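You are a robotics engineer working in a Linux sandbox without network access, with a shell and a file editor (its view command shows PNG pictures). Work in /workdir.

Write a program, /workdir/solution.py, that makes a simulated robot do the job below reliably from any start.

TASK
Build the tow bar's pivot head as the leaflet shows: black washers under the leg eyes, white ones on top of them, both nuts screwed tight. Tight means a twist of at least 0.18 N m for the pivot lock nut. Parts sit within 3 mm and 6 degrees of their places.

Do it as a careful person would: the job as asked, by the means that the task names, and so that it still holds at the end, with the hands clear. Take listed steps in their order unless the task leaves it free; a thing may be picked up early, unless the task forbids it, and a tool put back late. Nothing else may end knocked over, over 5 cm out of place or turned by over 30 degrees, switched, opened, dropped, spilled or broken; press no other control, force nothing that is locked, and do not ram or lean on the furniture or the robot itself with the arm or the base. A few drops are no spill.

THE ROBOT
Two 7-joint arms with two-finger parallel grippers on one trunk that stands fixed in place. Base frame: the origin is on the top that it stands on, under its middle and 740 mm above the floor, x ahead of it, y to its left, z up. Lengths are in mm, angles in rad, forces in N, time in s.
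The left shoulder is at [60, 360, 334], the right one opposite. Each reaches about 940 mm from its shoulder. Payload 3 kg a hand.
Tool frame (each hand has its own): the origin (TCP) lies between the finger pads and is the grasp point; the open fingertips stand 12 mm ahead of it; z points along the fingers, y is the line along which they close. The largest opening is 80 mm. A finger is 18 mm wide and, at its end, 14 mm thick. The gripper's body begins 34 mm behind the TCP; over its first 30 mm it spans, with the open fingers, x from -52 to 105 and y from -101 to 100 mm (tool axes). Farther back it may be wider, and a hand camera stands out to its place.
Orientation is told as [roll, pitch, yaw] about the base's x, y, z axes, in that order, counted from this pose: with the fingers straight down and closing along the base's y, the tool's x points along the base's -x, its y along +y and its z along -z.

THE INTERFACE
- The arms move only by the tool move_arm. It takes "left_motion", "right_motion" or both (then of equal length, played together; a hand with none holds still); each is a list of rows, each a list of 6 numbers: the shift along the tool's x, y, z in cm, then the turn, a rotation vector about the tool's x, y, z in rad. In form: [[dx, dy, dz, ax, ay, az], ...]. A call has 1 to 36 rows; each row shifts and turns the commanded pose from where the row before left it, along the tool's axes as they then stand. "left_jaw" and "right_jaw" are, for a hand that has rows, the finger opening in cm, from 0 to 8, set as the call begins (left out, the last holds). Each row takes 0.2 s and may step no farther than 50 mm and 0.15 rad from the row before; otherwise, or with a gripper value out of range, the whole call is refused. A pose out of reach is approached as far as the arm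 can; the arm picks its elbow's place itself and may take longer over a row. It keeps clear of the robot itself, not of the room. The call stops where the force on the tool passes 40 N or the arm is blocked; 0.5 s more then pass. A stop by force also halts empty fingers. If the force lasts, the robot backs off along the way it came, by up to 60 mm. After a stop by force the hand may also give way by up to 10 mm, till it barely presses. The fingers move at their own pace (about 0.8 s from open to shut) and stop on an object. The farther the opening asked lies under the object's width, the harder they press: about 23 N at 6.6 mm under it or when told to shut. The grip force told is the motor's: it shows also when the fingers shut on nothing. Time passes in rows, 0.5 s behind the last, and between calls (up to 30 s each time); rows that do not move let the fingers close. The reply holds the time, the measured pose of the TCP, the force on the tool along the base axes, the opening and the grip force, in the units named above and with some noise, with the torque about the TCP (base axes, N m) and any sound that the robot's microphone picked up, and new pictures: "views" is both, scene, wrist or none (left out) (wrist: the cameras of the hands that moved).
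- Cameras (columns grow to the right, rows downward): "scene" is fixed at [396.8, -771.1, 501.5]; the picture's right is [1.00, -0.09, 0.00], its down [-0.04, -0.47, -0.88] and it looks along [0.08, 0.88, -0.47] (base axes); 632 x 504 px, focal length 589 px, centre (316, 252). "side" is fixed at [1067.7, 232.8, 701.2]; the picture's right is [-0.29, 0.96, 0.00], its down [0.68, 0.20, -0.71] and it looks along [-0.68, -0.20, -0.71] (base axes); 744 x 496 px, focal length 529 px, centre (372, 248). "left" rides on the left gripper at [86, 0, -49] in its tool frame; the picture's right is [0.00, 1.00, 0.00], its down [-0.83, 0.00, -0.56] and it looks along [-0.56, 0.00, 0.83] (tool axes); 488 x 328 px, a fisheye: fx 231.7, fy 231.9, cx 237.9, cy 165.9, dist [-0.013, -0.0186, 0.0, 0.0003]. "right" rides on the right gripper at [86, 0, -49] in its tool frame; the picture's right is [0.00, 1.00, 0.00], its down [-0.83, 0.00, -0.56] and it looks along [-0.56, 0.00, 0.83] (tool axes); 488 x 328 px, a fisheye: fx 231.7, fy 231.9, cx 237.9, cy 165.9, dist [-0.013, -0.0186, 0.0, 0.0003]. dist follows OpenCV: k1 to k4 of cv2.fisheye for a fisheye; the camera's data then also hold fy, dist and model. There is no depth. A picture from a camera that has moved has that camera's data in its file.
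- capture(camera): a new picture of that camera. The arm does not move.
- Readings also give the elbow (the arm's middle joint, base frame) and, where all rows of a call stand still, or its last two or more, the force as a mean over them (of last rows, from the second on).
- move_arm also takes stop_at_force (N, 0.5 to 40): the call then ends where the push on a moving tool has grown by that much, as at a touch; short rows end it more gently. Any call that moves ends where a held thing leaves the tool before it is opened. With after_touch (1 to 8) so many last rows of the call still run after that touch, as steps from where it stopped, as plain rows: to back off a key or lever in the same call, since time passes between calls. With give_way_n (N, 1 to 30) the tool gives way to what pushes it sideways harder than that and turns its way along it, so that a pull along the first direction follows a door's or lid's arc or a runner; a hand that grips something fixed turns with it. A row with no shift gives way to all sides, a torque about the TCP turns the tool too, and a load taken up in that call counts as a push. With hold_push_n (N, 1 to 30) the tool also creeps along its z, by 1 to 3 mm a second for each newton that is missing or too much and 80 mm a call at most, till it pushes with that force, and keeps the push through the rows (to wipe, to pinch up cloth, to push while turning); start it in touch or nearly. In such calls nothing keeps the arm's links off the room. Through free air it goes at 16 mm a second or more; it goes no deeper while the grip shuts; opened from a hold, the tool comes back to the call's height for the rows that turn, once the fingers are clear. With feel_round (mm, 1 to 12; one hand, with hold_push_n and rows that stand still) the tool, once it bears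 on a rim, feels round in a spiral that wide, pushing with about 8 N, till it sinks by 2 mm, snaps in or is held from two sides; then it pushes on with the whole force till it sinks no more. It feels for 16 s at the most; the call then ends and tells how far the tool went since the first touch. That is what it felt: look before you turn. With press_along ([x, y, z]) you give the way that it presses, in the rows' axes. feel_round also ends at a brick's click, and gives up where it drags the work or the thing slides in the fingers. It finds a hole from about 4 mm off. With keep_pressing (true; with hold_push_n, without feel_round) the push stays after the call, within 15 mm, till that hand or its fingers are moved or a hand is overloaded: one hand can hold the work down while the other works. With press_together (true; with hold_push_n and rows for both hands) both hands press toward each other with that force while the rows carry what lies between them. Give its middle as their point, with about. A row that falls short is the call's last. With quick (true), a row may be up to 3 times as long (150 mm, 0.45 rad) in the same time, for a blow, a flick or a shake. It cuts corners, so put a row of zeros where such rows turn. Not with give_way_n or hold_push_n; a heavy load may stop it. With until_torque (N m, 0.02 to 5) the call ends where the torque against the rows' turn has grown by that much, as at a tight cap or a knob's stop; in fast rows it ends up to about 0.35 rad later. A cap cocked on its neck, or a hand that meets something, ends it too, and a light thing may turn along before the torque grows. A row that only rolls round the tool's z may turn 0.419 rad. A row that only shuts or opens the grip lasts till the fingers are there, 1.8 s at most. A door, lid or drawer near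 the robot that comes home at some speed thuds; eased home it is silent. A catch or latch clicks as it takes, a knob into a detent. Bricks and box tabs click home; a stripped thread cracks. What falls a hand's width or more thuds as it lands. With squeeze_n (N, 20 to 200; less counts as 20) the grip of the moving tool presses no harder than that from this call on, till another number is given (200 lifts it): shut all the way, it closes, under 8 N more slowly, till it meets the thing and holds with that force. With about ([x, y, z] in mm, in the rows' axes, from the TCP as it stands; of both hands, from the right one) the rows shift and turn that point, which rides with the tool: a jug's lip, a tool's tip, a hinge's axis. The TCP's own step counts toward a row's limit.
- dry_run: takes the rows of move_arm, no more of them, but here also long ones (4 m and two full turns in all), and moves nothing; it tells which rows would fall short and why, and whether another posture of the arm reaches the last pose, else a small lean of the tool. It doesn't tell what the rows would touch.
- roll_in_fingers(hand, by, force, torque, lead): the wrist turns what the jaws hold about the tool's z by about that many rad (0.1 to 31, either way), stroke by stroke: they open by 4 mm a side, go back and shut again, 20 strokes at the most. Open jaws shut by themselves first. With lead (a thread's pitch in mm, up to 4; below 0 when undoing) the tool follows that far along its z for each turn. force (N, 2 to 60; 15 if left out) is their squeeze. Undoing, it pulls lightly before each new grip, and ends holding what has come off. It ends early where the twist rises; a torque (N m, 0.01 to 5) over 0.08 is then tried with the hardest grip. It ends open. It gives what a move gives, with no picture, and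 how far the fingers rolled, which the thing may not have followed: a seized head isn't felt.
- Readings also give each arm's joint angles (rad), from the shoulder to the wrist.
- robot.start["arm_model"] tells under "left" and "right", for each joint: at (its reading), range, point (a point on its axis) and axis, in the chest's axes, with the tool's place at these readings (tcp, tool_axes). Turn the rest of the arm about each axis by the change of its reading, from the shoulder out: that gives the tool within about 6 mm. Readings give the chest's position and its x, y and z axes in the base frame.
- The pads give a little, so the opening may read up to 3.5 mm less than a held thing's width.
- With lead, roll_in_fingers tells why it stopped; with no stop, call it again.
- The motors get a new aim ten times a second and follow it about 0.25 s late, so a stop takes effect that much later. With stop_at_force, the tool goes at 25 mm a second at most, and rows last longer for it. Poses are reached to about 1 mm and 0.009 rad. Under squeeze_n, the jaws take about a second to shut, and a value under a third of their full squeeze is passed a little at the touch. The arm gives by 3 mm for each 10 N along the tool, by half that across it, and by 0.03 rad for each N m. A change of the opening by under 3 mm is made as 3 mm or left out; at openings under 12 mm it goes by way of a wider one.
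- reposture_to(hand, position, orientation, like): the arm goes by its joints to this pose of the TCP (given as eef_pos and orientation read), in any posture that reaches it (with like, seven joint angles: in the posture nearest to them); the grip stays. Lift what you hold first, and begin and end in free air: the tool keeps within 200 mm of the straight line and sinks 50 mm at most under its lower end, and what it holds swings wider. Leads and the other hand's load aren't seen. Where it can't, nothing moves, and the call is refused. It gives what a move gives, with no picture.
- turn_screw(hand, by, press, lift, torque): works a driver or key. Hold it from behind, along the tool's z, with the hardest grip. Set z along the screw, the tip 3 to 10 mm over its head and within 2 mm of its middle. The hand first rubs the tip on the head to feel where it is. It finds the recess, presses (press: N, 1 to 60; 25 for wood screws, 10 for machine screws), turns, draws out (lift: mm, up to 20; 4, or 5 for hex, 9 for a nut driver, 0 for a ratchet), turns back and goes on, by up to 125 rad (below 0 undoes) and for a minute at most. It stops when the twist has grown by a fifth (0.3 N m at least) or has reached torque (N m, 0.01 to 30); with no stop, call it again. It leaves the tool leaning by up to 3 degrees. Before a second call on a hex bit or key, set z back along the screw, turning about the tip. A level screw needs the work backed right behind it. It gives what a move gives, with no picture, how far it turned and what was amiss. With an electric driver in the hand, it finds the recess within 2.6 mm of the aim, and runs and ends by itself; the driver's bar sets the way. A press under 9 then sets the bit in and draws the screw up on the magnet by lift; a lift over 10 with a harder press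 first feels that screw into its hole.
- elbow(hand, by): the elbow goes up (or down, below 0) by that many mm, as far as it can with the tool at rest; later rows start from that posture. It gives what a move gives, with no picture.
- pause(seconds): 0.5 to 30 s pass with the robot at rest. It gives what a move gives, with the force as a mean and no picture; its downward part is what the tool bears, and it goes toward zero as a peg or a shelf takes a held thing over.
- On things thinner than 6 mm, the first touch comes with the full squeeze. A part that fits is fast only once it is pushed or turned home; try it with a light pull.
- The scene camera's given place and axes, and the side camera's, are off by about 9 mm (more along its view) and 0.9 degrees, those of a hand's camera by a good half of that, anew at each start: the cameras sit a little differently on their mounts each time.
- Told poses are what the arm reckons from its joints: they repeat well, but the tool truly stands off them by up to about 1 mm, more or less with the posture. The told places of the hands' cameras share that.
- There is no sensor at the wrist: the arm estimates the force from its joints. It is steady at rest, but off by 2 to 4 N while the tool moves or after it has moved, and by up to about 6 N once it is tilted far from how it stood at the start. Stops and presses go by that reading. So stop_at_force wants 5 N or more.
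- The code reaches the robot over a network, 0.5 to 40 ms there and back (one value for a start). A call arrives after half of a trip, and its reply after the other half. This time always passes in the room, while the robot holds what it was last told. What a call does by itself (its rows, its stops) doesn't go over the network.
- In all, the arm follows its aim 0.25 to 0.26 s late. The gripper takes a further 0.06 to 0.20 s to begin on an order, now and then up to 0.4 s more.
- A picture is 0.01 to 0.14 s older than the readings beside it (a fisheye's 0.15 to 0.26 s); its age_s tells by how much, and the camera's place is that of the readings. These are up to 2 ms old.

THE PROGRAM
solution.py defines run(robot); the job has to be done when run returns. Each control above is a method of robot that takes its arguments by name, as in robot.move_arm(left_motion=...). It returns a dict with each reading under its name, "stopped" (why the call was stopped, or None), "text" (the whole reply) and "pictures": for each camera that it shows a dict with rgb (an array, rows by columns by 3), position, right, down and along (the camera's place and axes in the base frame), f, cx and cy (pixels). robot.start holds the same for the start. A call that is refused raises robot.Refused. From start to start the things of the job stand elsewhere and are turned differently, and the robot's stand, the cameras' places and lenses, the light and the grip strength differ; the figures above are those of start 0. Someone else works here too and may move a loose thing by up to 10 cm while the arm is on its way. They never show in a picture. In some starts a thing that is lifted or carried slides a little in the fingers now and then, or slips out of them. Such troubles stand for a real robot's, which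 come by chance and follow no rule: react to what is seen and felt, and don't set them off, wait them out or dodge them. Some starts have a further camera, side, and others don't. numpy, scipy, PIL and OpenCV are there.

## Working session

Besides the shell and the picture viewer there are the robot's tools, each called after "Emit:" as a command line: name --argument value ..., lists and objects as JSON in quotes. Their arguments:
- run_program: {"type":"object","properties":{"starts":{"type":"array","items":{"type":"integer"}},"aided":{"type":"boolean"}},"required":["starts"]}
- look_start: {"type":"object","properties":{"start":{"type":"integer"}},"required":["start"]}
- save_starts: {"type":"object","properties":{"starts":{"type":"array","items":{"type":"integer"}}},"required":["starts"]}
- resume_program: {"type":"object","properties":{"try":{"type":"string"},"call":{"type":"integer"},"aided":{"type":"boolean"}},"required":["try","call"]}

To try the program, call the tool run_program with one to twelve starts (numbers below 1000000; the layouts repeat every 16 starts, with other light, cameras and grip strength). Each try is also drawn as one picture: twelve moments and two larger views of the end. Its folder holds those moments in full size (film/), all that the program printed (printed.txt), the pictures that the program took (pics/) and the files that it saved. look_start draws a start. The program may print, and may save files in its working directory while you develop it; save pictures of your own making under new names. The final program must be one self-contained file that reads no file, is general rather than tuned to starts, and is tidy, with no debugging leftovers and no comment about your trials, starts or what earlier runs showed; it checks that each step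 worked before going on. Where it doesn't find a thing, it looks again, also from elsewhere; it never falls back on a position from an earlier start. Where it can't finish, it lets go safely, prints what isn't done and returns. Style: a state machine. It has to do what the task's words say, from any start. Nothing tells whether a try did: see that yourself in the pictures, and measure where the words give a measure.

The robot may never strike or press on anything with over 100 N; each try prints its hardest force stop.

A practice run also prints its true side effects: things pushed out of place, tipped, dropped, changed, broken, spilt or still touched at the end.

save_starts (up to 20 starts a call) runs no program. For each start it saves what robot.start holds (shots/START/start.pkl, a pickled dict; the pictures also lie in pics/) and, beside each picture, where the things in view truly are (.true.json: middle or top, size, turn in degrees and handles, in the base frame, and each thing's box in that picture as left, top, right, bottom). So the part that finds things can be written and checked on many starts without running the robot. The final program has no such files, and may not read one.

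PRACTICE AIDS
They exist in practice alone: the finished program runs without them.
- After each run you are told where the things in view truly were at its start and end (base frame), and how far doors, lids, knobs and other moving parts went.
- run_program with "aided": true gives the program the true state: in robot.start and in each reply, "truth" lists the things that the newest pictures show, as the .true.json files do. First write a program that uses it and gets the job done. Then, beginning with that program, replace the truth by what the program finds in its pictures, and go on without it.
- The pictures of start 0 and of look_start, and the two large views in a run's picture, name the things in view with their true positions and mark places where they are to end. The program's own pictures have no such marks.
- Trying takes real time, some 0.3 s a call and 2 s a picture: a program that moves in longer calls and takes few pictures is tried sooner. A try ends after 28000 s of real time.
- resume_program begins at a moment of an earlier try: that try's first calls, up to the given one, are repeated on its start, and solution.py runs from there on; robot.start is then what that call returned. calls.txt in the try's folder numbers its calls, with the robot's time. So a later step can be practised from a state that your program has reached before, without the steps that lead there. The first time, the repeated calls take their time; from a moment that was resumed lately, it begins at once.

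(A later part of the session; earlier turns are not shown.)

```bash
cd /workdir; ls; wc -l src/*.py; ls runs | tail -12
```

```text
dev
pics
runs
shots
solution.py
src
start0
tmp
  567 src/a_vision.py
  245 src/b_arm.py
  768 src/c_job.py
 1580 total
031_start33
031_start34
031_start36
031_start38
031_start40
031_start44
032_start33
032_start34
032_start36
032_start38
032_start40
032_start44
```

```bash
cd /workdir; cat src/a_vision.py
```

```text
import copy
from collections import Counter
from dataclasses import dataclass, replace
from enum import Enum, auto
from functools import cached_property
from itertools import product

import cv2
import numpy as np
from scipy.spatial.transform import Rotation

# ---------------------------------------------------------------------------------------------
# Geometry
# ---------------------------------------------------------------------------------------------

UP = np.array([0.0, 0.0, 1.0])


def unit(v):
    return v / (np.linalg.norm(v, axis=-1, keepdims=True) + 1e-12)


def heading(angle):
    return np.array([np.cos(np.radians(angle)), np.sin(np.radians(angle)), 0.0])


def bearing(v):
    return float(np.degrees(np.arctan2(v[1], v[0])))


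def wrap(angle, period=360.0):
    return (angle + period / 2) % period - period / 2


def apart(a, b):
    """Distance in the ground plan."""
    return float(np.hypot(a[0] - b[0], a[1] - b[1]))


def ramp(value, low, high):
    return np.clip((value - low) / (high - low), 0.0, 1.0)


def grid(*axes):
    return np.array(list(product(*axes)), float)


def axes_of(place):
    """Axes of a place [x, y, z, yaw, tilt about x, tilt about y], or of several."""
    place = np.asarray(place)
    tilt = Rotation.from_rotvec(place[..., [4, 5, 5]] * (1, 1, 0), degrees=True)
    return (tilt * Rotation.from_rotvec(place[..., 3:4] * UP, degrees=True)).as_matrix()


def point_of(place, local):
    return place[:3] + np.asarray(local, float) @ axes_of(place).T


def place_from(origin, axes):
    hinge = np.cross(UP, axes[:, 2])
    tilt = unit(hinge) * np.arctan2(np.linalg.norm(hinge), axes[2, 2])
    yaw = bearing(Rotation.from_rotvec(-tilt).apply(axes[:, 0]))
    return np.array([*origin, yaw, *np.degrees(tilt[:2])])


def tilt_of(place):
    return float(np.hypot(place[4], place[5]))


# ---------------------------------------------------------------------------------------------
# The things of the job
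# ---------------------------------------------------------------------------------------------

ALWAYS, FAR, NEAR = 0, 1, -1  # on which side of a thing, seen from the camera, an edge shows


def circle(radius, z, shows=ALWAYS, x=0.0, y=0.0, count=32):
    """Edge points as rows of point, tangent and side. A negative radius makes a hole."""
    angle = 2 * np.pi * (np.arange(count) + 0.5) / count
    return np.array([[x + abs(radius) * c, y + abs(radius) * s, z,
                      -s * np.sign(radius), c * np.sign(radius), 0, shows]
                     for c, s in zip(np.cos(angle), np.sin(angle))])


def lines(corners, z, shows=ALWAYS, count=12):
    """Edge points along corners that are listed with the material on their left."""
    corners = np.column_stack([corners, np.broadcast_to(z, len(corners))])
    return np.array([[*(a + t * (b - a)), *unit(b - a), shows]
                     for a, b in zip(corners, corners[1:])
                     for t in np.linspace(0.08, 0.92, count)])


def rectangle(half, front, back):
    return [(-half, front), (half, front), (half, back), (-half, back), (-half, front)]


def arc(radius, angles):
    return [radius * heading(angle)[:2] for angle in angles]


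def lying(profile, length, count):
    """Outline of a prism that lies along y, from the upper half of its cross-section."""
    across, rise = np.transpose(profile)
    outline = []
    for end, (side, shows) in product((1, -1), ((1, FAR), (-1, NEAR))):
        corners, z = [(end * x, end * length / 2) for x in across], rise.max() + side * rise
        outline += [lines(corners, z, shows, count),
                    lines([corners[-1], corners[-1] * np.array([1, -1])], z[-1], shows)]
    return outline


@dataclass(frozen=True)
class Grip:
    """A way to take a thing."""
    width: float        # between the pads
    side: float = 0.0   # the hand's yaw, counted from the thing's own
    y: float = 0.0      # where along the thing
    shift: float = 0.0  # of the fingers along their width, to get past a neighbour


def grips(width, sides=range(0, 360, 15), spots=(0,), shifts=(0,)):
    return tuple(Grip(width, side, y, shift) for y, shift, side in product(spots, shifts, sides))


@dataclass(eq=False)
class Kind:
    """A kind of thing. Its origin lies on its underside, on the axis of its hole."""
    name: str
    colour: str
    height: float
    outline: list            # edges at which its colour ends
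    radius: float            # of the blob that it makes in a picture
    details: tuple = ()      # further edges
    middle: float = 0.0      # y of the blob
    period: float = 0.0      # turn after which it looks the same; 0 if round
    level: float = 0.0       # height at which it is usually laid out
    tips: float = 0.0        # height of the fingertips over its underside, if nothing stops them
    grips: tuple = ()        # the ways to take it, the best first

    @property
    def thin(self):
        return self.height < 5

    @property
    def width(self):
        return self.grips[0].width

    @cached_property
    def border(self):
        return np.vstack(self.outline)

    @cached_property
    def edges(self):
        return np.vstack([*self.outline, *self.details])

    @cached_property
    def hull(self):
        """Points that span its body."""
        return np.vstack([self.edges[:, :3] * (1, 1, 0) + z * UP for z in (0, self.height)])

    @cached_property
    def bounds(self):
        return np.array([self.hull.min(axis=0), self.hull.max(axis=0)])

    def leeway(self, shift, rise, turn, tilt=0):
        return [shift, shift, rise, turn if self.period else 0, tilt, tilt]


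LEVELS = (0.0, 4.0, 13.0)  # bench, tray floor, tray rails
TALLEST = 37.0             # top of the tallest loose part
BOLT_X, BOLT_TOP, PIN_TOP, BUSHING_TOP = 46.0, 73.0, 32.0, 43.0
SPLAY = 18.0
YOKE_PLATE = [(-32, 68), (-78.1, 22), (-78.1, -32.2), (78.1, -32.2), (78.1, 22), (32, 68)]
HEXAGON = arc(13.8, range(0, 361, 60))
THRUST_EDGES = [circle(22.9, 2.8, FAR), circle(22.9, 1.4, NEAR),
                circle(-12.5, 3.1, FAR), circle(-12.4, 1.8, NEAR)]

YOKE = Kind("yoke", "grey", 30, radius=90, middle=45, period=360,
            outline=[lines(YOKE_PLATE, 10.7, FAR), lines(YOKE_PLATE, 0.0, NEAR),
                     lines(rectangle(25.05, 48.6, 164.9), 47.8, FAR)],
            details=(lines(rectangle(20.15, 92.85, 107.15), 51.0, count=8),
                     circle(6.4, BOLT_TOP, x=-BOLT_X, count=24),
                     circle(6.4, BOLT_TOP, x=BOLT_X, count=24)))
BUMPER = Kind("red bumper", "red", 28, radius=15, level=4, tips=19, grips=grips(24),
              outline=[circle(12.9, 27.2, FAR), circle(12.8, 0.6, NEAR)],
              details=(circle(-5.45, 27.3, count=20),))
BUSHING = Kind("bushing", "orange", 31, radius=14, level=4, tips=21, grips=grips(24),
               outline=[circle(11.8, 30.6, FAR), circle(11.65, 0.4, NEAR)],
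               details=(circle(11.95, 30.2, NEAR), circle(-8.3, 30.35)))
BLACK = Kind("black thrust washer", "dark", 4, THRUST_EDGES, radius=23, level=13, tips=-3.5, grips=grips(46))
WHITE = Kind("white thrust washer", "white", 4, THRUST_EDGES, radius=23, level=13, tips=-2.2, grips=grips(46))
LEG = Kind("leg eye", "grey", 23, radius=23, period=360, level=4, tips=14,
           outline=[circle(22.5, 22.5, count=40)[np.r_[0:25, 35:40]],
                    circle(-12.95, 22.6, FAR), circle(-12.9, 21.2, NEAR),
                    lines([(-12.3, -22), (-12.3, -91.8), (12.3, -91.8), (12.3, -22)], 22.6)],
           grips=grips(25, (-90, 90), (-34, -47, -60)))
PLATE = Kind("top plate", "green", 8, radius=65, period=180, level=13, tips=0.5,
             outline=[lines(rectangle(72, -25, 25), 7.7, FAR), lines(rectangle(72, -25, 25), 0.3, NEAR),
                      circle(-8.6, 8, FAR, x=-BOLT_X), circle(-8.6, 8, FAR, x=BOLT_X)],
             grips=grips(50, (0, 180), shifts=(0, 20, -20)))
WASHER = Kind("bolt washer", "grey", 3, radius=15, tips=-3, grips=grips(30),
              outline=[circle(14.3, 3.0, FAR), circle(14.55, 1.7, NEAR),
                       circle(-8.85, 2.9, FAR), circle(-8.75, 1.85, NEAR)])
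NUT = Kind("lock nut", "blue", 16, radius=11, level=4, tips=5,
           outline=[circle(11.1, 15.15), circle(-8.25, 15.7, FAR), circle(-8.2, 14.8, NEAR)],
           grips=grips(24, range(30, 390, 60)))

# How the parts that can topple look when they have.
ROUND, ASIDE = range(18, 163, 12), (0, 5, -5)
FALLEN = {
    BUMPER: [Kind("fallen red bumper", "red", 26, lying(arc(12.9, ROUND), 27.6, 1), radius=15, period=180,
                  tips=7, grips=grips(24, (-90, 90), shifts=ASIDE) + grips(26, (0, 180), shifts=ASIDE))],
    BUSHING: [Kind("fallen bushing", "orange", 24, lying(arc(11.9, ROUND), 30.6, 1), radius=16, period=180,
                   tips=7, grips=grips(24, (-90, 90), shifts=ASIDE) + grips(31, (0, 180), shifts=ASIDE))],
    NUT: [Kind("fallen lock nut", "grey", 24, lying(arc(13.8, range(0, 181, 60)), 15, 6), radius=14, period=180,
               tips=6, grips=grips(26, (-90, 90)) + grips(16, (0, 180), shifts=ASIDE)),
          Kind("upturned lock nut", "grey", 16, [lines(HEXAGON, 15, FAR, 6), lines(HEXAGON, 1, NEAR, 6)],
               details=(circle(-8, 16),), radius=13, period=60, tips=7, grips=grips(24, range(0, 360, 60)))]}


# ---------------------------------------------------------------------------------------------
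# Seeing
# ---------------------------------------------------------------------------------------------

FINGER_ROW = 235                          # the fingers stand in a hand's picture below this row
BENCH_TINT = np.array([1.21, 1.0, 0.77])  # the bench top's colour under white light


def sample(image, pixels, method=cv2.INTER_LINEAR):
    pixels = np.asarray(pixels, np.float32)
    flat = pixels.reshape(-1, *pixels.shape[-2:])
    values = cv2.remap(image, flat[..., 0], flat[..., 1], method)
    return values.reshape(pixels.shape[:-1] + image.shape[2:])


class Picture:
    """A picture of a hand camera, with the camera's mount error taken out of its place."""

    def __init__(self, data, mount, bench):
        u, _, vt = np.linalg.svd(np.array([data["right"], data["down"], data["along"]]).T)
        self.told = np.array(data["position"], float), u @ vt
        self.focal = np.array([data["f"], data["fy"]])
        self.centre = np.array([data["cx"], data["cy"]])
        self.bend = np.append(data["dist"][::-1], 1.0)
        self.rgb = cv2.GaussianBlur(data["rgb"].astype(np.float32), (0, 0), 0.6)
        self.bench = bench
        self.n = data.get("n")  #D
        self.clear = np.zeros(self.rgb.shape[:2], np.uint8)  # what lens and fingers leave free
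        cv2.circle(self.clear, self.centre.astype(int), 228, 1, -1)
        self.clear[:4] = self.clear[FINGER_ROW:] = 0
        self.set_mount(mount)

    def set_mount(self, mount):
        position, axes = self.told
        self.p = position + axes @ mount[:3]
        self.R = axes @ Rotation.from_rotvec(mount[3:], degrees=True).as_matrix()

    def with_mount(self, mount):
        other = copy.copy(self)
        other.set_mount(mount)
        return other

    @cached_property
    def colours(self):
        """For each colour name, how well each pixel fits it, from 0 to 1."""
        red, green, blue = np.moveaxis(np.log((self.rgb + 3) / (self.bench + 3) * BENCH_TINT), 2, 0)
        r, b = red - green, blue - green
        cool = ramp(b - r, -0.38, -0.18)
        maps = {"red": ramp(r, 0.65, 0.95) * ramp(b - r, -1.9, -1.6) * ramp(red, -0.9, -0.5),
                "green": ramp(-r, 0.06, 0.18) * ramp(-b, 0.0, 0.1),
                "blue": ramp(b - r, 0.02, 0.25)}
        near_red = cv2.dilate(maps["red"] * ramp(b, -0.5, -0.3), np.ones((7, 7), np.uint8))
        maps["orange"] = ramp(r, 0.23, 0.35) * ramp(b, -0.35, -0.5) * (1 - near_red)
        maps["grey"] = cool * (1 - maps["green"]) * ramp(b - r, 0.4, 0.2)
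        maps["dark"] = maps["grey"] * ramp(green, 0.3, -0.05)
        maps["white"] = maps["grey"] * ramp(green, 0.0, 0.3)
        maps["ground"] = (1 - cool) * ramp(r, 0.38, 0.28)
        yellow = ramp(cv2.GaussianBlur(b, (0, 0), 1.0), -0.55, -0.85)
        steps = [np.hypot(*np.gradient(cv2.GaussianBlur(image, (0, 0), 1.0))) for image in (green, yellow / 2)]
        maps["clutter"] = np.maximum(ramp(np.maximum(*steps), 0.025, 0.08), 1 - maps["ground"])
        return {name: image.astype(np.float32) for name, image in maps.items()}

    def project(self, points):
        q = (points - self.p) @ self.R
        off = np.hypot(q[..., 0], q[..., 1]) + 1e-9
        angle = np.arctan2(off, q[..., 2])
        scale = angle * np.polyval(self.bend, angle ** 2) / off
        return q[..., :2] * scale[..., None] * self.focal + self.centre

    def shows(self, pixels):
        row, column = (np.clip(pixels[..., 1 - k], 0, self.clear.shape[k] - 1).round().astype(int)
                       for k in (0, 1))
        return self.clear[row, column] > 0

    def without(self, *bodies):
        """The same picture, less what lies behind these bodies, each spanned by points."""
        other = copy.copy(self)
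        other.clear = self.clear.copy()
        for points in bodies:
            hull = cv2.convexHull(self.project(points).round().astype(np.int32))
            cv2.fillConvexPoly(other.clear, hull, 0)
            cv2.polylines(other.clear, [hull], True, 0, 7)
        return other

    def in_hand(self, origin, axes):
        """The same picture in the hand's frame, with the room between the fingers counted in."""
        other = copy.copy(self)
        other.p, other.R = (self.p - origin) @ axes, axes.T @ self.R
        other.clear = np.zeros_like(self.clear)
        other.clear[4:-4, 20:-20] = 1
        return other

    def plan(self, colour, z, step):
        """A colour as it would lie on the level z: the points, the colour and what is in view."""
        span = np.arange(-1.2, 1.2, step / (self.p[2] - z)) * (self.p[2] - z)
        x, y = np.meshgrid(self.p[0] + span, self.p[1] + span)
        points = np.stack([x, y, np.full_like(x, z)], axis=-1)
        pixels = self.project(points)
        return points, sample(self.colours[colour], pixels), self.shows(pixels)

    def edges_near(self, points, tangents, reach):
        """The strongest edge within reach pixels across each point: pixels, normals, found."""
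        pixels = self.project(points)
        along = unit(self.project(points + 0.05 * tangents) - pixels)
        normal = along[:, ::-1] * (1, -1)
        offsets = np.arange(-reach - 1, reach + 1.01, 0.25)
        line = pixels[:, None] + offsets[:, None] * normal[:, None]
        profile = sum(sample(self.rgb, line + k * along[:, None], cv2.INTER_CUBIC)
                      for k in (-1, 0, 1)) / 3
        slope = np.linalg.norm(profile[:, 4:] - profile[:, :-4], axis=2)
        before, here, after, offsets = slope[:, :-2], slope[:, 1:-1], slope[:, 2:], offsets[3:-3]
        strength = here * ((here > before) & (here >= after)) * np.exp(-(offsets / reach) ** 2 / 2)
        peak = np.arange(len(points)), strength.argmax(axis=1)
        curve = np.minimum(before[peak] - 2 * here[peak] + after[peak], -1e-6)
        offset = offsets[peak[1]] + 0.125 * (before[peak] - after[peak]) / curve
        return pixels + offset[:, None] * normal, normal, strength[peak] > 0.045 * self.bench[1]


def set_out(edges, place, picture):
    """Edges of a thing at one place or at several: points, tangents, outward normals, shown."""
    axes = np.swapaxes(axes_of(place), -1, -2)
    points = edges[:, :3] @ axes + place[..., None, :3]
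    outward = np.cross(edges[:, 3:6], UP) @ axes
    shown = ((picture.p - points) * outward).sum(axis=-1) * edges[:, 6] <= 0
    return points, edges[:, 3:6] @ axes, outward, shown


def contrast(picture, kind, places, margin=1.5):
    """For each place, how much more of the kind's colour lies inside its outline than outside."""
    points, _, outward, shown = set_out(kind.border, np.atleast_2d(places), picture)
    inside, outside = (picture.project(points + k * margin * outward) for k in (-1, 1))
    colour = picture.colours[kind.colour]
    gain = (sample(colour, inside) - sample(colour, outside)) * picture.shows(outside)
    return (gain * shown).sum(axis=1) / shown.sum(axis=1)


def adjust(scene, guess, spread, reaches, start=None):
    """Fits values so that the edges of scene(values) fall on those in the pictures.

    scene gives (picture, edges, place) triples; spread is each value's leeway about guess, 0 to
    hold it. Returns the values and the share of the edge points that fit.
    """
    guess, spread = np.array(guess, float), np.array(spread, float)
    values = np.array(guess if start is None else start, float)
    free = np.flatnonzero(spread)
    stiffness = spread[free] ** -2
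    for reach in reaches:
        matches, total = [], 0
        for picture, edges, place in scene(values):
            points, tangents, _, shown = set_out(edges, place, picture)
            pixels, normals, found = picture.edges_near(points, tangents, reach)
            shown &= picture.shows(pixels)
            total += shown.sum()
            matches.append([a[shown & found] for a in (edges[:, :3], pixels, normals)])

        def misses(trial):
            return np.concatenate([
                ((picture.project(point_of(place, local)) - pixels) * normals).sum(axis=1)
                for (picture, _, place), (local, pixels, normals) in zip(scene(trial), matches)])

        miss = misses(values)
        slopes = np.stack([(misses(values + 1e-3 * e) - miss) / 1e-3
                           for e in np.eye(len(values))[free]], axis=1)
        step = np.zeros(len(free))
        for _ in range(6):
            weighted = slopes.T / (1 + ((miss + slopes @ step) / (reach / 4)) ** 2)
            step = -np.linalg.solve(weighted @ slopes + np.diag(stiffness),
                                    weighted @ miss + stiffness * (values - guess)[free])
        values[free] += step
    return values, float((np.abs(miss + slopes @ step) < 0.75).sum() / max(total, 20))


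def fit(pictures, kind, place, spread, reaches=(4, 3, 2, 1.5)):
    return adjust(lambda at: [(p, kind.edges, at) for p in pictures], place, spread, reaches)


def blobs(picture, kind, level, count):
    """Middles of the patches that have about the kind's colour and size, the clearest first."""
    step = max(1.25, kind.radius / 15)
    points, colour, shown = picture.plan(kind.colour, level + kind.height, step)
    ground = picture.plan("ground", level + kind.height, step)[1]
    span = np.arange(-round(1.5 * kind.radius / step), round(1.5 * kind.radius / step) + 1) * step
    off = np.hypot(*np.meshgrid(span, span)) / kind.radius
    disc, band = (off < 1).astype(np.float32), ((off > 1.15) & (off < 1.5)).astype(np.float32)
    other = np.maximum(ground, 0.4 * (1 - colour))
    score = (cv2.filter2D(colour * shown, -1, disc / disc.sum())
             * cv2.filter2D(other * shown, -1, band / band.sum()) ** 2)
    peaks = (score >= cv2.dilate(score, np.ones(disc.shape, np.uint8)[::2, ::2])) & (score > 0.02)
    return points[peaks][np.argsort(-score[peaks])[:count]] - kind.height * UP


def starkest(picture, kind, places, margin):
    return places[contrast(picture, kind, places, margin).argmax()]


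def tilted(kind, centres, tilts, step, yaw=0.0):
    """Places of a thing, tilted by these angles and every way, with its middle at the centres."""
    places = np.array([[*centre, yaw, *tilt * heading(way)[:2]]
                       for tilt in tilts for way in range(0, 360, step) for centre in centres])
    places[:, :3] -= kind.height / 2 * axes_of(places)[:, :, 2]
    return places


def settle(picture, kind, middle, leaning=False):
    """The place of a thing that lies about a blob's middle, and a score from 0 to 1."""
    span = np.linspace(-1, 1, 9) * min(0.8 * kind.radius, 28)
    yaws = np.arange(0, kind.period, 7.5) if kind.period else [0]
    places = grid(middle[0] + span, middle[1] + span, [middle[2]], yaws, [0], [0])
    places[:, :3] -= kind.middle * axes_of(places)[:, :, 1]
    if leaning:
        centres = grid(span[2:-2], span[2:-2], [0]) + middle + kind.height * UP
        places = tilted(kind, centres + 7 * unit(picture.p - middle), (20, 38), 30)
    step = span[1] - span[0]
    place = starkest(picture, kind, places, max(1.5, 0.8 * step))
    for scale in (0.5, 0.25):
        span = np.arange(-2, 3) * scale
        moves = grid(span * step, span * step, [0], span * 6 if kind.period else [0], [0], [0])
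        place = starkest(picture, kind, place + moves, max(1.2, scale * step))
    place, share = fit([picture], kind, place, kind.leeway(3, 6, 3, 8 * leaning))
    return place, share * float(contrast(picture, kind, place)[0])


def make_out(picture, kind, middle):
    """The same, whether it lies flat or, being a ring, leans on something."""
    flat = settle(picture, kind, middle)
    return best([flat, settle(picture, kind, middle, True)]) if kind.thin and flat[1] < 0.3 else flat


def finds(pictures, kind, count):
    """Places, each with its score, at which the pictures may show a thing of that kind."""
    return [make_out(picture, kind, middle)
            for picture in pictures for middle in blobs(picture, kind, kind.level, count)]


def best(results):
    """Of pairs of a place and a score, the one that scores highest."""
    return max(results, key=lambda result: result[1], default=(None, 0.0))


def assess(pictures, kind, place, spread, reaches=(4, 3, 2, 1.5)):
    """A fitted place and its quality, from 0 to 2: edges that fit plus contrast in colour."""
    place, share = fit(pictures, kind, place, spread, reaches)
    return place, share + float(np.mean([contrast(picture, kind, place) for picture in pictures]))


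def crossing(pictures, points):
    """The point nearest to the lines of sight from each camera through its point."""
    across = [np.eye(3) - np.outer(d, d) for d in (unit(q - p.p) for p, q in zip(pictures, points))]
    return np.linalg.solve(sum(across) + 1e-4 * np.eye(3),
                           sum(a @ p.p for a, p in zip(across, pictures)) + 1e-4 * points[0])


def centre_of(pictures, kind, rough):
    """The middle of the blob near a rough place, by its directions in these pictures."""
    middles = [min([rough[:3] + 25, *blobs(picture, kind, rough[2], 12)], key=lambda m: apart(m, rough))
               for picture in pictures]
    return crossing(pictures, np.array(middles) + kind.height * UP)


def fit_flat(pictures, kind, place, levels):
    """Place and quality of a thing that lies flat, from where the first picture alone put it."""
    sight = place[:3] + kind.height * UP - pictures[0].p
    guesses = (np.array([*(place[:3] + sight * (level - place[2]) / sight[2]), place[3], 0, 0]) for level in levels)
    return best(assess(pictures, kind, guess, kind.leeway(4, 6, 4), (5, 3, 2, 1.5)) for guess in guesses)


def fit_leaning(pictures, kind, centre, guesses):
    """Place and quality of a thing that leans on something, by its centre or from other guesses."""
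    span = np.arange(-4, 5, 2)
    centres = centre + grid(span, span, 1.5 * span[1:-1])
    places = tilted(kind, centres, (15, 28, 41), 20, guesses[0][3])
    score = sum(contrast(picture, kind, places, 2.0) for picture in pictures).reshape(-1, len(centres))
    places = places.reshape(len(score), -1, 6)[np.arange(len(score)), score.argmax(axis=1)]
    return best(assess(pictures, kind, guess, kind.leeway(3, 3, 4, 8), (5, 4, 3, 2, 1.5))
                for guess in [*guesses, *places[np.argsort(-score.max(axis=1))[:6]]])


def measure(pictures, kind, rough):
    """A thing's place by pictures from two sides, and the quality of the fit."""
    centre = centre_of(pictures, kind, rough)
    place, quality = fit_flat(pictures, kind, rough, (rough[2], centre[2] - kind.height / 2, *LEVELS))
    leaning, merit = fit_leaning(pictures, kind, centre, [place, rough])
    note("  " + kind.name[-9:], place[:4], quality, "leaning", leaning, merit, pic=True)  #D
    level = min(LEVELS, key=lambda z: abs(z - place[2]))
    if merit > quality + (0.1 if kind.thin else 0.2) and tilt_of(leaning) > 5:
        place, quality = leaning, merit
    elif abs(level - place[2]) < 2.5:
        place[2] = level
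        place = fit(pictures, kind, place, kind.leeway(3, 0, 3))[0]
    return place, quality * (-2 < place[2] < BOLT_TOP + 5)


def bench_colour(shots):
    """The usual colour of the warm, pale surface that fills the middle of these pictures."""
    rgb = np.vstack([shot["rgb"][10:150:4, 100:380:4].reshape(-1, 3) for shot in shots]) + 1.0
    r, b = np.log(rgb[:, [0, 2]] / rgb[:, 1:2]).T
    return np.median(rgb[(r > 0.06) & (r < 0.42) & (b < -0.12) & (b > -0.62)], axis=0)


def seen(pictures, colour, points):
    """A colour at points, one layer for each picture; nan where it does not show them."""
    layers = []
    for picture in pictures:
        pixels = picture.project(points)
        layers.append(np.where(picture.shows(pixels), sample(picture.colours[colour], pixels), np.nan))
    return np.array(layers)


def clutter(pictures, patches):
    """How far each patch of points is from bare ground, by the picture that shows it barest."""
    return np.nan_to_num(seen(pictures, "clutter", patches), nan=1.0).mean(axis=-1).min(axis=0)


def crowding(pictures, points):
    """How many of these points may lie in a loose thing or a tray, for all that the pictures show."""
    points = points[points[:, 2] < TALLEST]
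    if not len(points):
        return 0
    ground = np.nan_to_num(seen(pictures, "ground", points)).max(axis=0) > 0.5
    bare = clutter(pictures, points[:, None]) < 0.5
    return int((~np.where(points[:, 2] < LEVELS[-1] + 1, bare, ground)).sum())


def flats_of_nut(pictures, place):
    """The direction of a nut's flats, from the metal that its corners add around the blue ring."""
    angles = np.arange(0, 360, 5)
    rim = np.array([place[:3] + r * heading(a) + 13 * UP for a in angles for r in (12.3, 13.0)])
    metal = np.nansum(1 - seen(pictures, "ground", rim), axis=0)
    sixfold = np.sum(metal * np.exp(6j * np.radians(np.repeat(angles, 2))))
    return float(np.degrees(np.angle(sixfold))) / 6 + 30


def find_leaflet(pictures, yoke):
    """The foot of the sheet that stands behind the yoke: a point, its way back, its half width."""
    along, found = np.arange(-400.0, 401.0, 10.0), []
    for angle in yoke[3] + np.arange(-45, 46, 2):
        back, side = heading(angle + 90), heading(angle)
        feet = (yoke[:3] + np.arange(100.0, 450.0, 4.0)[:, None, None] * back
                + along[:, None] * side)
        border = seen(pictures, "white", feet + 6 * back) * seen(pictures, "ground", feet - 6 * back)
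        border = np.nan_to_num(border).max(axis=0)
        row = border.sum(axis=1).argmax()
        if border[row].sum() > 12:
            ends = np.percentile(along[border[row] > 0.3], [2, 98])
            middle = feet[row].mean(axis=0) + ends.mean() * side
            found.append(((middle, back, max(np.ptp(ends), 420) / 2), border[row].sum()))
    return best(found)[0]
```

```bash
cd /workdir; cat src/b_arm.py
```

```text
# ---------------------------------------------------------------------------------------------
# Moving
# ---------------------------------------------------------------------------------------------

FINGERS_DOWN = np.diag([-1.0, 1.0, -1.0])
TIP = 12.5                           # the fingertips' lead on the TCP
LENS = np.array([-86.0, 0.0, 49.0])  # the camera, in the hand's frame
SHOULDER, OTHER_SHOULDER, MAST = (60, 360), (60, -360), (0, 0)
REACH = 790.0
STILL = [0.0] * 6
PARKED = (0.45, -0.2, -2.02, 1.7, 0.0, 1.4, 0.0)  # joints of the idle arm, turned off the bench


@dataclass(frozen=True)
class Pose:
    """A pose of the hand, whose x points away from its camera. A lean below 0 lifts the camera."""
    p: np.ndarray
    yaw: float
    lean: float = 0.0

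    @cached_property
    def axes(self):
        return Rotation.from_euler("ZY", [self.yaw, -self.lean], degrees=True).as_matrix()

    def moved(self, shift):
        return replace(self, p=self.p + shift)

    def at(self, z):
        return self.moved((z - self.p[2]) * UP)

    def back(self, distance):
        return self.moved(distance * self.axes[:, 2])


def between(path, step, turn):
    """Poses along a path, after its first one, no more than step and turn apart."""
    for a, b in zip(path, path[1:]):
        shift, yaw, lean = b.p - a.p, b.yaw - a.yaw, b.lean - a.lean
        count = int(np.ceil(max(np.linalg.norm(shift) / step, np.hypot(yaw, lean) / turn)))
        for t in np.arange(1, count + 1) / max(count, 1):
            yield Pose(a.p + t * shift, a.yaw + t * yaw, a.lean + t * lean)


def view(target, yaw, height, angle, aside=0):
    """The pose whose camera stands height above the target and sees it angle off the vertical."""
    camera = target + height * (UP - np.tan(np.radians(angle)) * heading(yaw))
    return Pose(camera - Pose(camera, yaw + aside).axes @ LENS, yaw + aside)


def easy_yaw(point):
    """The yaw in the middle of the wrist's range when the hand is over this point."""
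    return bearing(point[:2] - SHOULDER) - 45


def wound(pose):
    """The same pose, its yaw counted as the wrist has to turn to it."""
    middle = easy_yaw(pose.p)
    return replace(pose, yaw=middle + wrap(pose.yaw - middle))


def within_reach(pose):
    return apart(pose.p, SHOULDER) < REACH and abs(pose.yaw - easy_yaw(pose.p)) < 152


def grazes_mast(pose):
    """Whether the forearm would have to swing round the mast."""
    line = np.linspace(SHOULDER, pose.p[:2], 30)
    return bool(np.linalg.norm(line - MAST, axis=1).min() < 100)


class Arm:
    """The left arm, which does all the work."""

    def __init__(self, robot):
        self.robot, self.reply = robot, robot.start
        self.take_stock()

    @property
    def p(self):
        return np.array(self.reply["left_eef_pos"], float)

    @property
    def axes(self):
        return Rotation.from_euler("xyz", self.reply["left_orientation"]).as_matrix()

    @property
    def width(self):
        return self.reply["left_gripper_width"]

    @property
    def shot(self):
        return self.reply["pictures"]["left"]

    def take_stock(self):
        """Counts further rows from where the hand is, as the robot does after a stop."""
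        yaw = bearing(self.axes[:, 1]) - 90
        lean = float(np.degrees(np.arcsin(-self.axes[:, 2] @ heading(yaw))))
        self.pose, self.aimed_axes = wound(Pose(self.p, yaw, lean)), self.axes

    def take_place(self):
        """Counts further rows from the measured position, which takes out what it is off by."""
        self.pose = replace(self.pose, p=self.p)

    def rows(self, path, step, turn):
        rows, p, tool = [], self.pose.p, self.aimed_axes @ FINGERS_DOWN
        for pose in between([self.pose, *path], step, turn):
            then = pose.axes @ FINGERS_DOWN
            turning = Rotation.from_matrix(tool.T @ then).as_rotvec()
            rows.append(np.append((pose.p - p) @ tool / 10, turning).tolist())
            p, tool = pose.p, then
        return rows

    def can_go(self, path):
        rows = self.rows(path, 250, 45)
        return not rows or "fall short" not in self.robot.dry_run(left_motion=rows)["text"]

    def play(self, rows, look=False, **controls):
        """Sends rows in as many calls as it takes; tells whether they all ran."""
        while rows:
            part, rows = rows[:36], rows[36:]
            views = "wrist" if look and not rows else "none"
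            self.reply = self.robot.move_arm(left_motion=part, views=views, **controls)
            if self.reply["stopped"]:
                return False
        return True

    def move(self, *path, step=40, turn=7.5, look=False, **controls):
        """Goes along the path and tells whether it got to the end."""
        rows = self.rows(path, step, turn)
        if rows:
            self.pose, self.aimed_axes = path[-1], path[-1].axes
        ran = self.play(rows + [STILL] * (1 + look), look, **controls)
        twist = Rotation.from_matrix(self.axes.T @ self.aimed_axes).magnitude()
        arrived = ran and twist < 0.04 and np.linalg.norm(self.p - self.pose.p) < 5
        if not ran and "stop_at_force" in controls and twist < 0.02:
            self.take_place()
        elif not arrived:
            if ran: note("SHORT", self.p - self.pose.p, twist, controls)  #D
            self.take_stock()
        return arrived

    def home_in(self, pose):
        """Goes to a pose close by, in as many goes as it takes to get right onto it."""
        for _ in range(4):
            self.take_place()
            if not self.move(pose, step=8):
                return False
            if apart(self.p, pose.p) < 0.35 and abs(self.p[2] - pose.p[2]) < 0.7:
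                break
        return True

    def lower(self, distance, along=UP, step=1.5):
        """Goes down gently, by that distance or till it touches; tells whether it touched."""
        self.move(self.pose.moved(-distance * along), step=step, stop_at_force=6)
        return bool(self.reply["stopped"])

    def set_jaws(self, opening, gently=False):
        if not self.play([STILL] * 5, left_jaw=opening / 10, squeeze_n=20 if gently else 200):
            self.take_stock()

    def feel_for_hole(self, radius):
        down = -UP @ self.aimed_axes @ FINGERS_DOWN
        self.play([STILL] * 3, hold_push_n=8, feel_round=radius, press_along=down.tolist())
        self.take_stock()

    def roll(self, angle, lead=0.0, **controls):
        """Turns clockwise about the TCP, sinking by the lead for each turn; tells how far."""
        yaw = self.pose.yaw
        end = replace(self.pose.moved(-lead * angle / 360 * UP), yaw=yaw - angle)
        self.move(end, turn=22, **controls)
        return yaw - self.pose.yaw

    def twist(self):
        """The torque against turning clockwise, as a mean of several readings."""
        readings = []
        for _ in range(8):
            self.play([STILL])
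            readings.append(self.reply["left_torque"][2])
        return float(np.mean(readings))

    def park_other(self):
        model = self.robot.start["arm_model"]["right"]
        p, tool = np.array(model["tcp"], float), np.array(model["tool_axes"]).T
        for joint in reversed(range(7)):
            turn = Rotation.from_rotvec(np.array(model["axis"][joint])
                                        * (PARKED[joint] - model["at"][joint])).as_matrix()
            p, tool = model["point"][joint] + turn @ (p - model["point"][joint]), turn @ tool
        self.reply = self.robot.reposture_to(
            hand="right", position=(p + self.robot.start["chest position"]).tolist(),
            orientation=Rotation.from_matrix(tool @ FINGERS_DOWN).as_euler("xyz").tolist(),
            like=list(PARKED))


# ---------------------------------------------------------------------------------------------
# Keeping clear
# ---------------------------------------------------------------------------------------------

HAND_BOXES = [[(-32, -101, 34), (32, 101, 120)],    # body
              [(0, -30, 45), (52, 30, 120)],        # box on its front
              [(-105, -22, 34), (0, 22, 90)],       # camera
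              [(-62, -62, 120), (62, 62, 300)]]     # wrist


def hand_boxes(opening):
    """The hand as boxes in its own frame, each given by two corners."""
    half = opening / 2
    finger = np.array([[(-9, half, -TIP), (9, half + 14, 5)], [(-11, half, 5), (11, half + 28, 34)]])
    return np.vstack([HAND_BOXES, finger, np.sort(finger * (1, -1, 1), axis=1)])


def spaced(low, high, step=10):
    return np.linspace(low, high, int(np.ceil((high - low) / step)) + 1)


HAND_POINTS = np.vstack([grid(*(spaced(a, b, 12) for a, b in zip(*box))) for box in HAND_BOXES[:3]])


def hand_at(pose):
    """Points that fill the hand's body."""
    return pose.p + HAND_POINTS @ pose.axes.T


def column(middle, radius, low, high):
    return np.vstack([circle(radius, z, x=middle[0], y=middle[1])[:, :3] for z in spaced(low, high, 20)])


def leaflet_points(foot, back, half):
    across, up = np.cross(back, UP), 0.45 * back + 0.89 * UP
    return foot + grid(spaced(-half, half, 20), spaced(0, 320, 20)) @ [across, up]


ROBOT_POINTS = np.vstack([column(MAST, 60, 0, 140), column(MAST, 25, 140, 400),
                          column(OTHER_SHOULDER, 80, 0, 400)])
YOKE_POINTS = np.vstack([grid(spaced(-25, 25), spaced(49, 165), [51]),
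                         grid(spaced(-78, 78), spaced(-32, 22), [5]),
                         column((-BOLT_X, 0), 8, 33, BOLT_TOP), column((BOLT_X, 0), 8, 33, BOLT_TOP)])


def clearance(pose, boxes, points):
    """The least distance between boxes that ride with the hand and points of the room."""
    local = (points - pose.p) @ pose.axes
    gaps = np.maximum(np.maximum(boxes[:, :1] - local, local - boxes[:, 1:]), 0)
    return float(np.sqrt((gaps ** 2).sum(axis=-1).min()))
```

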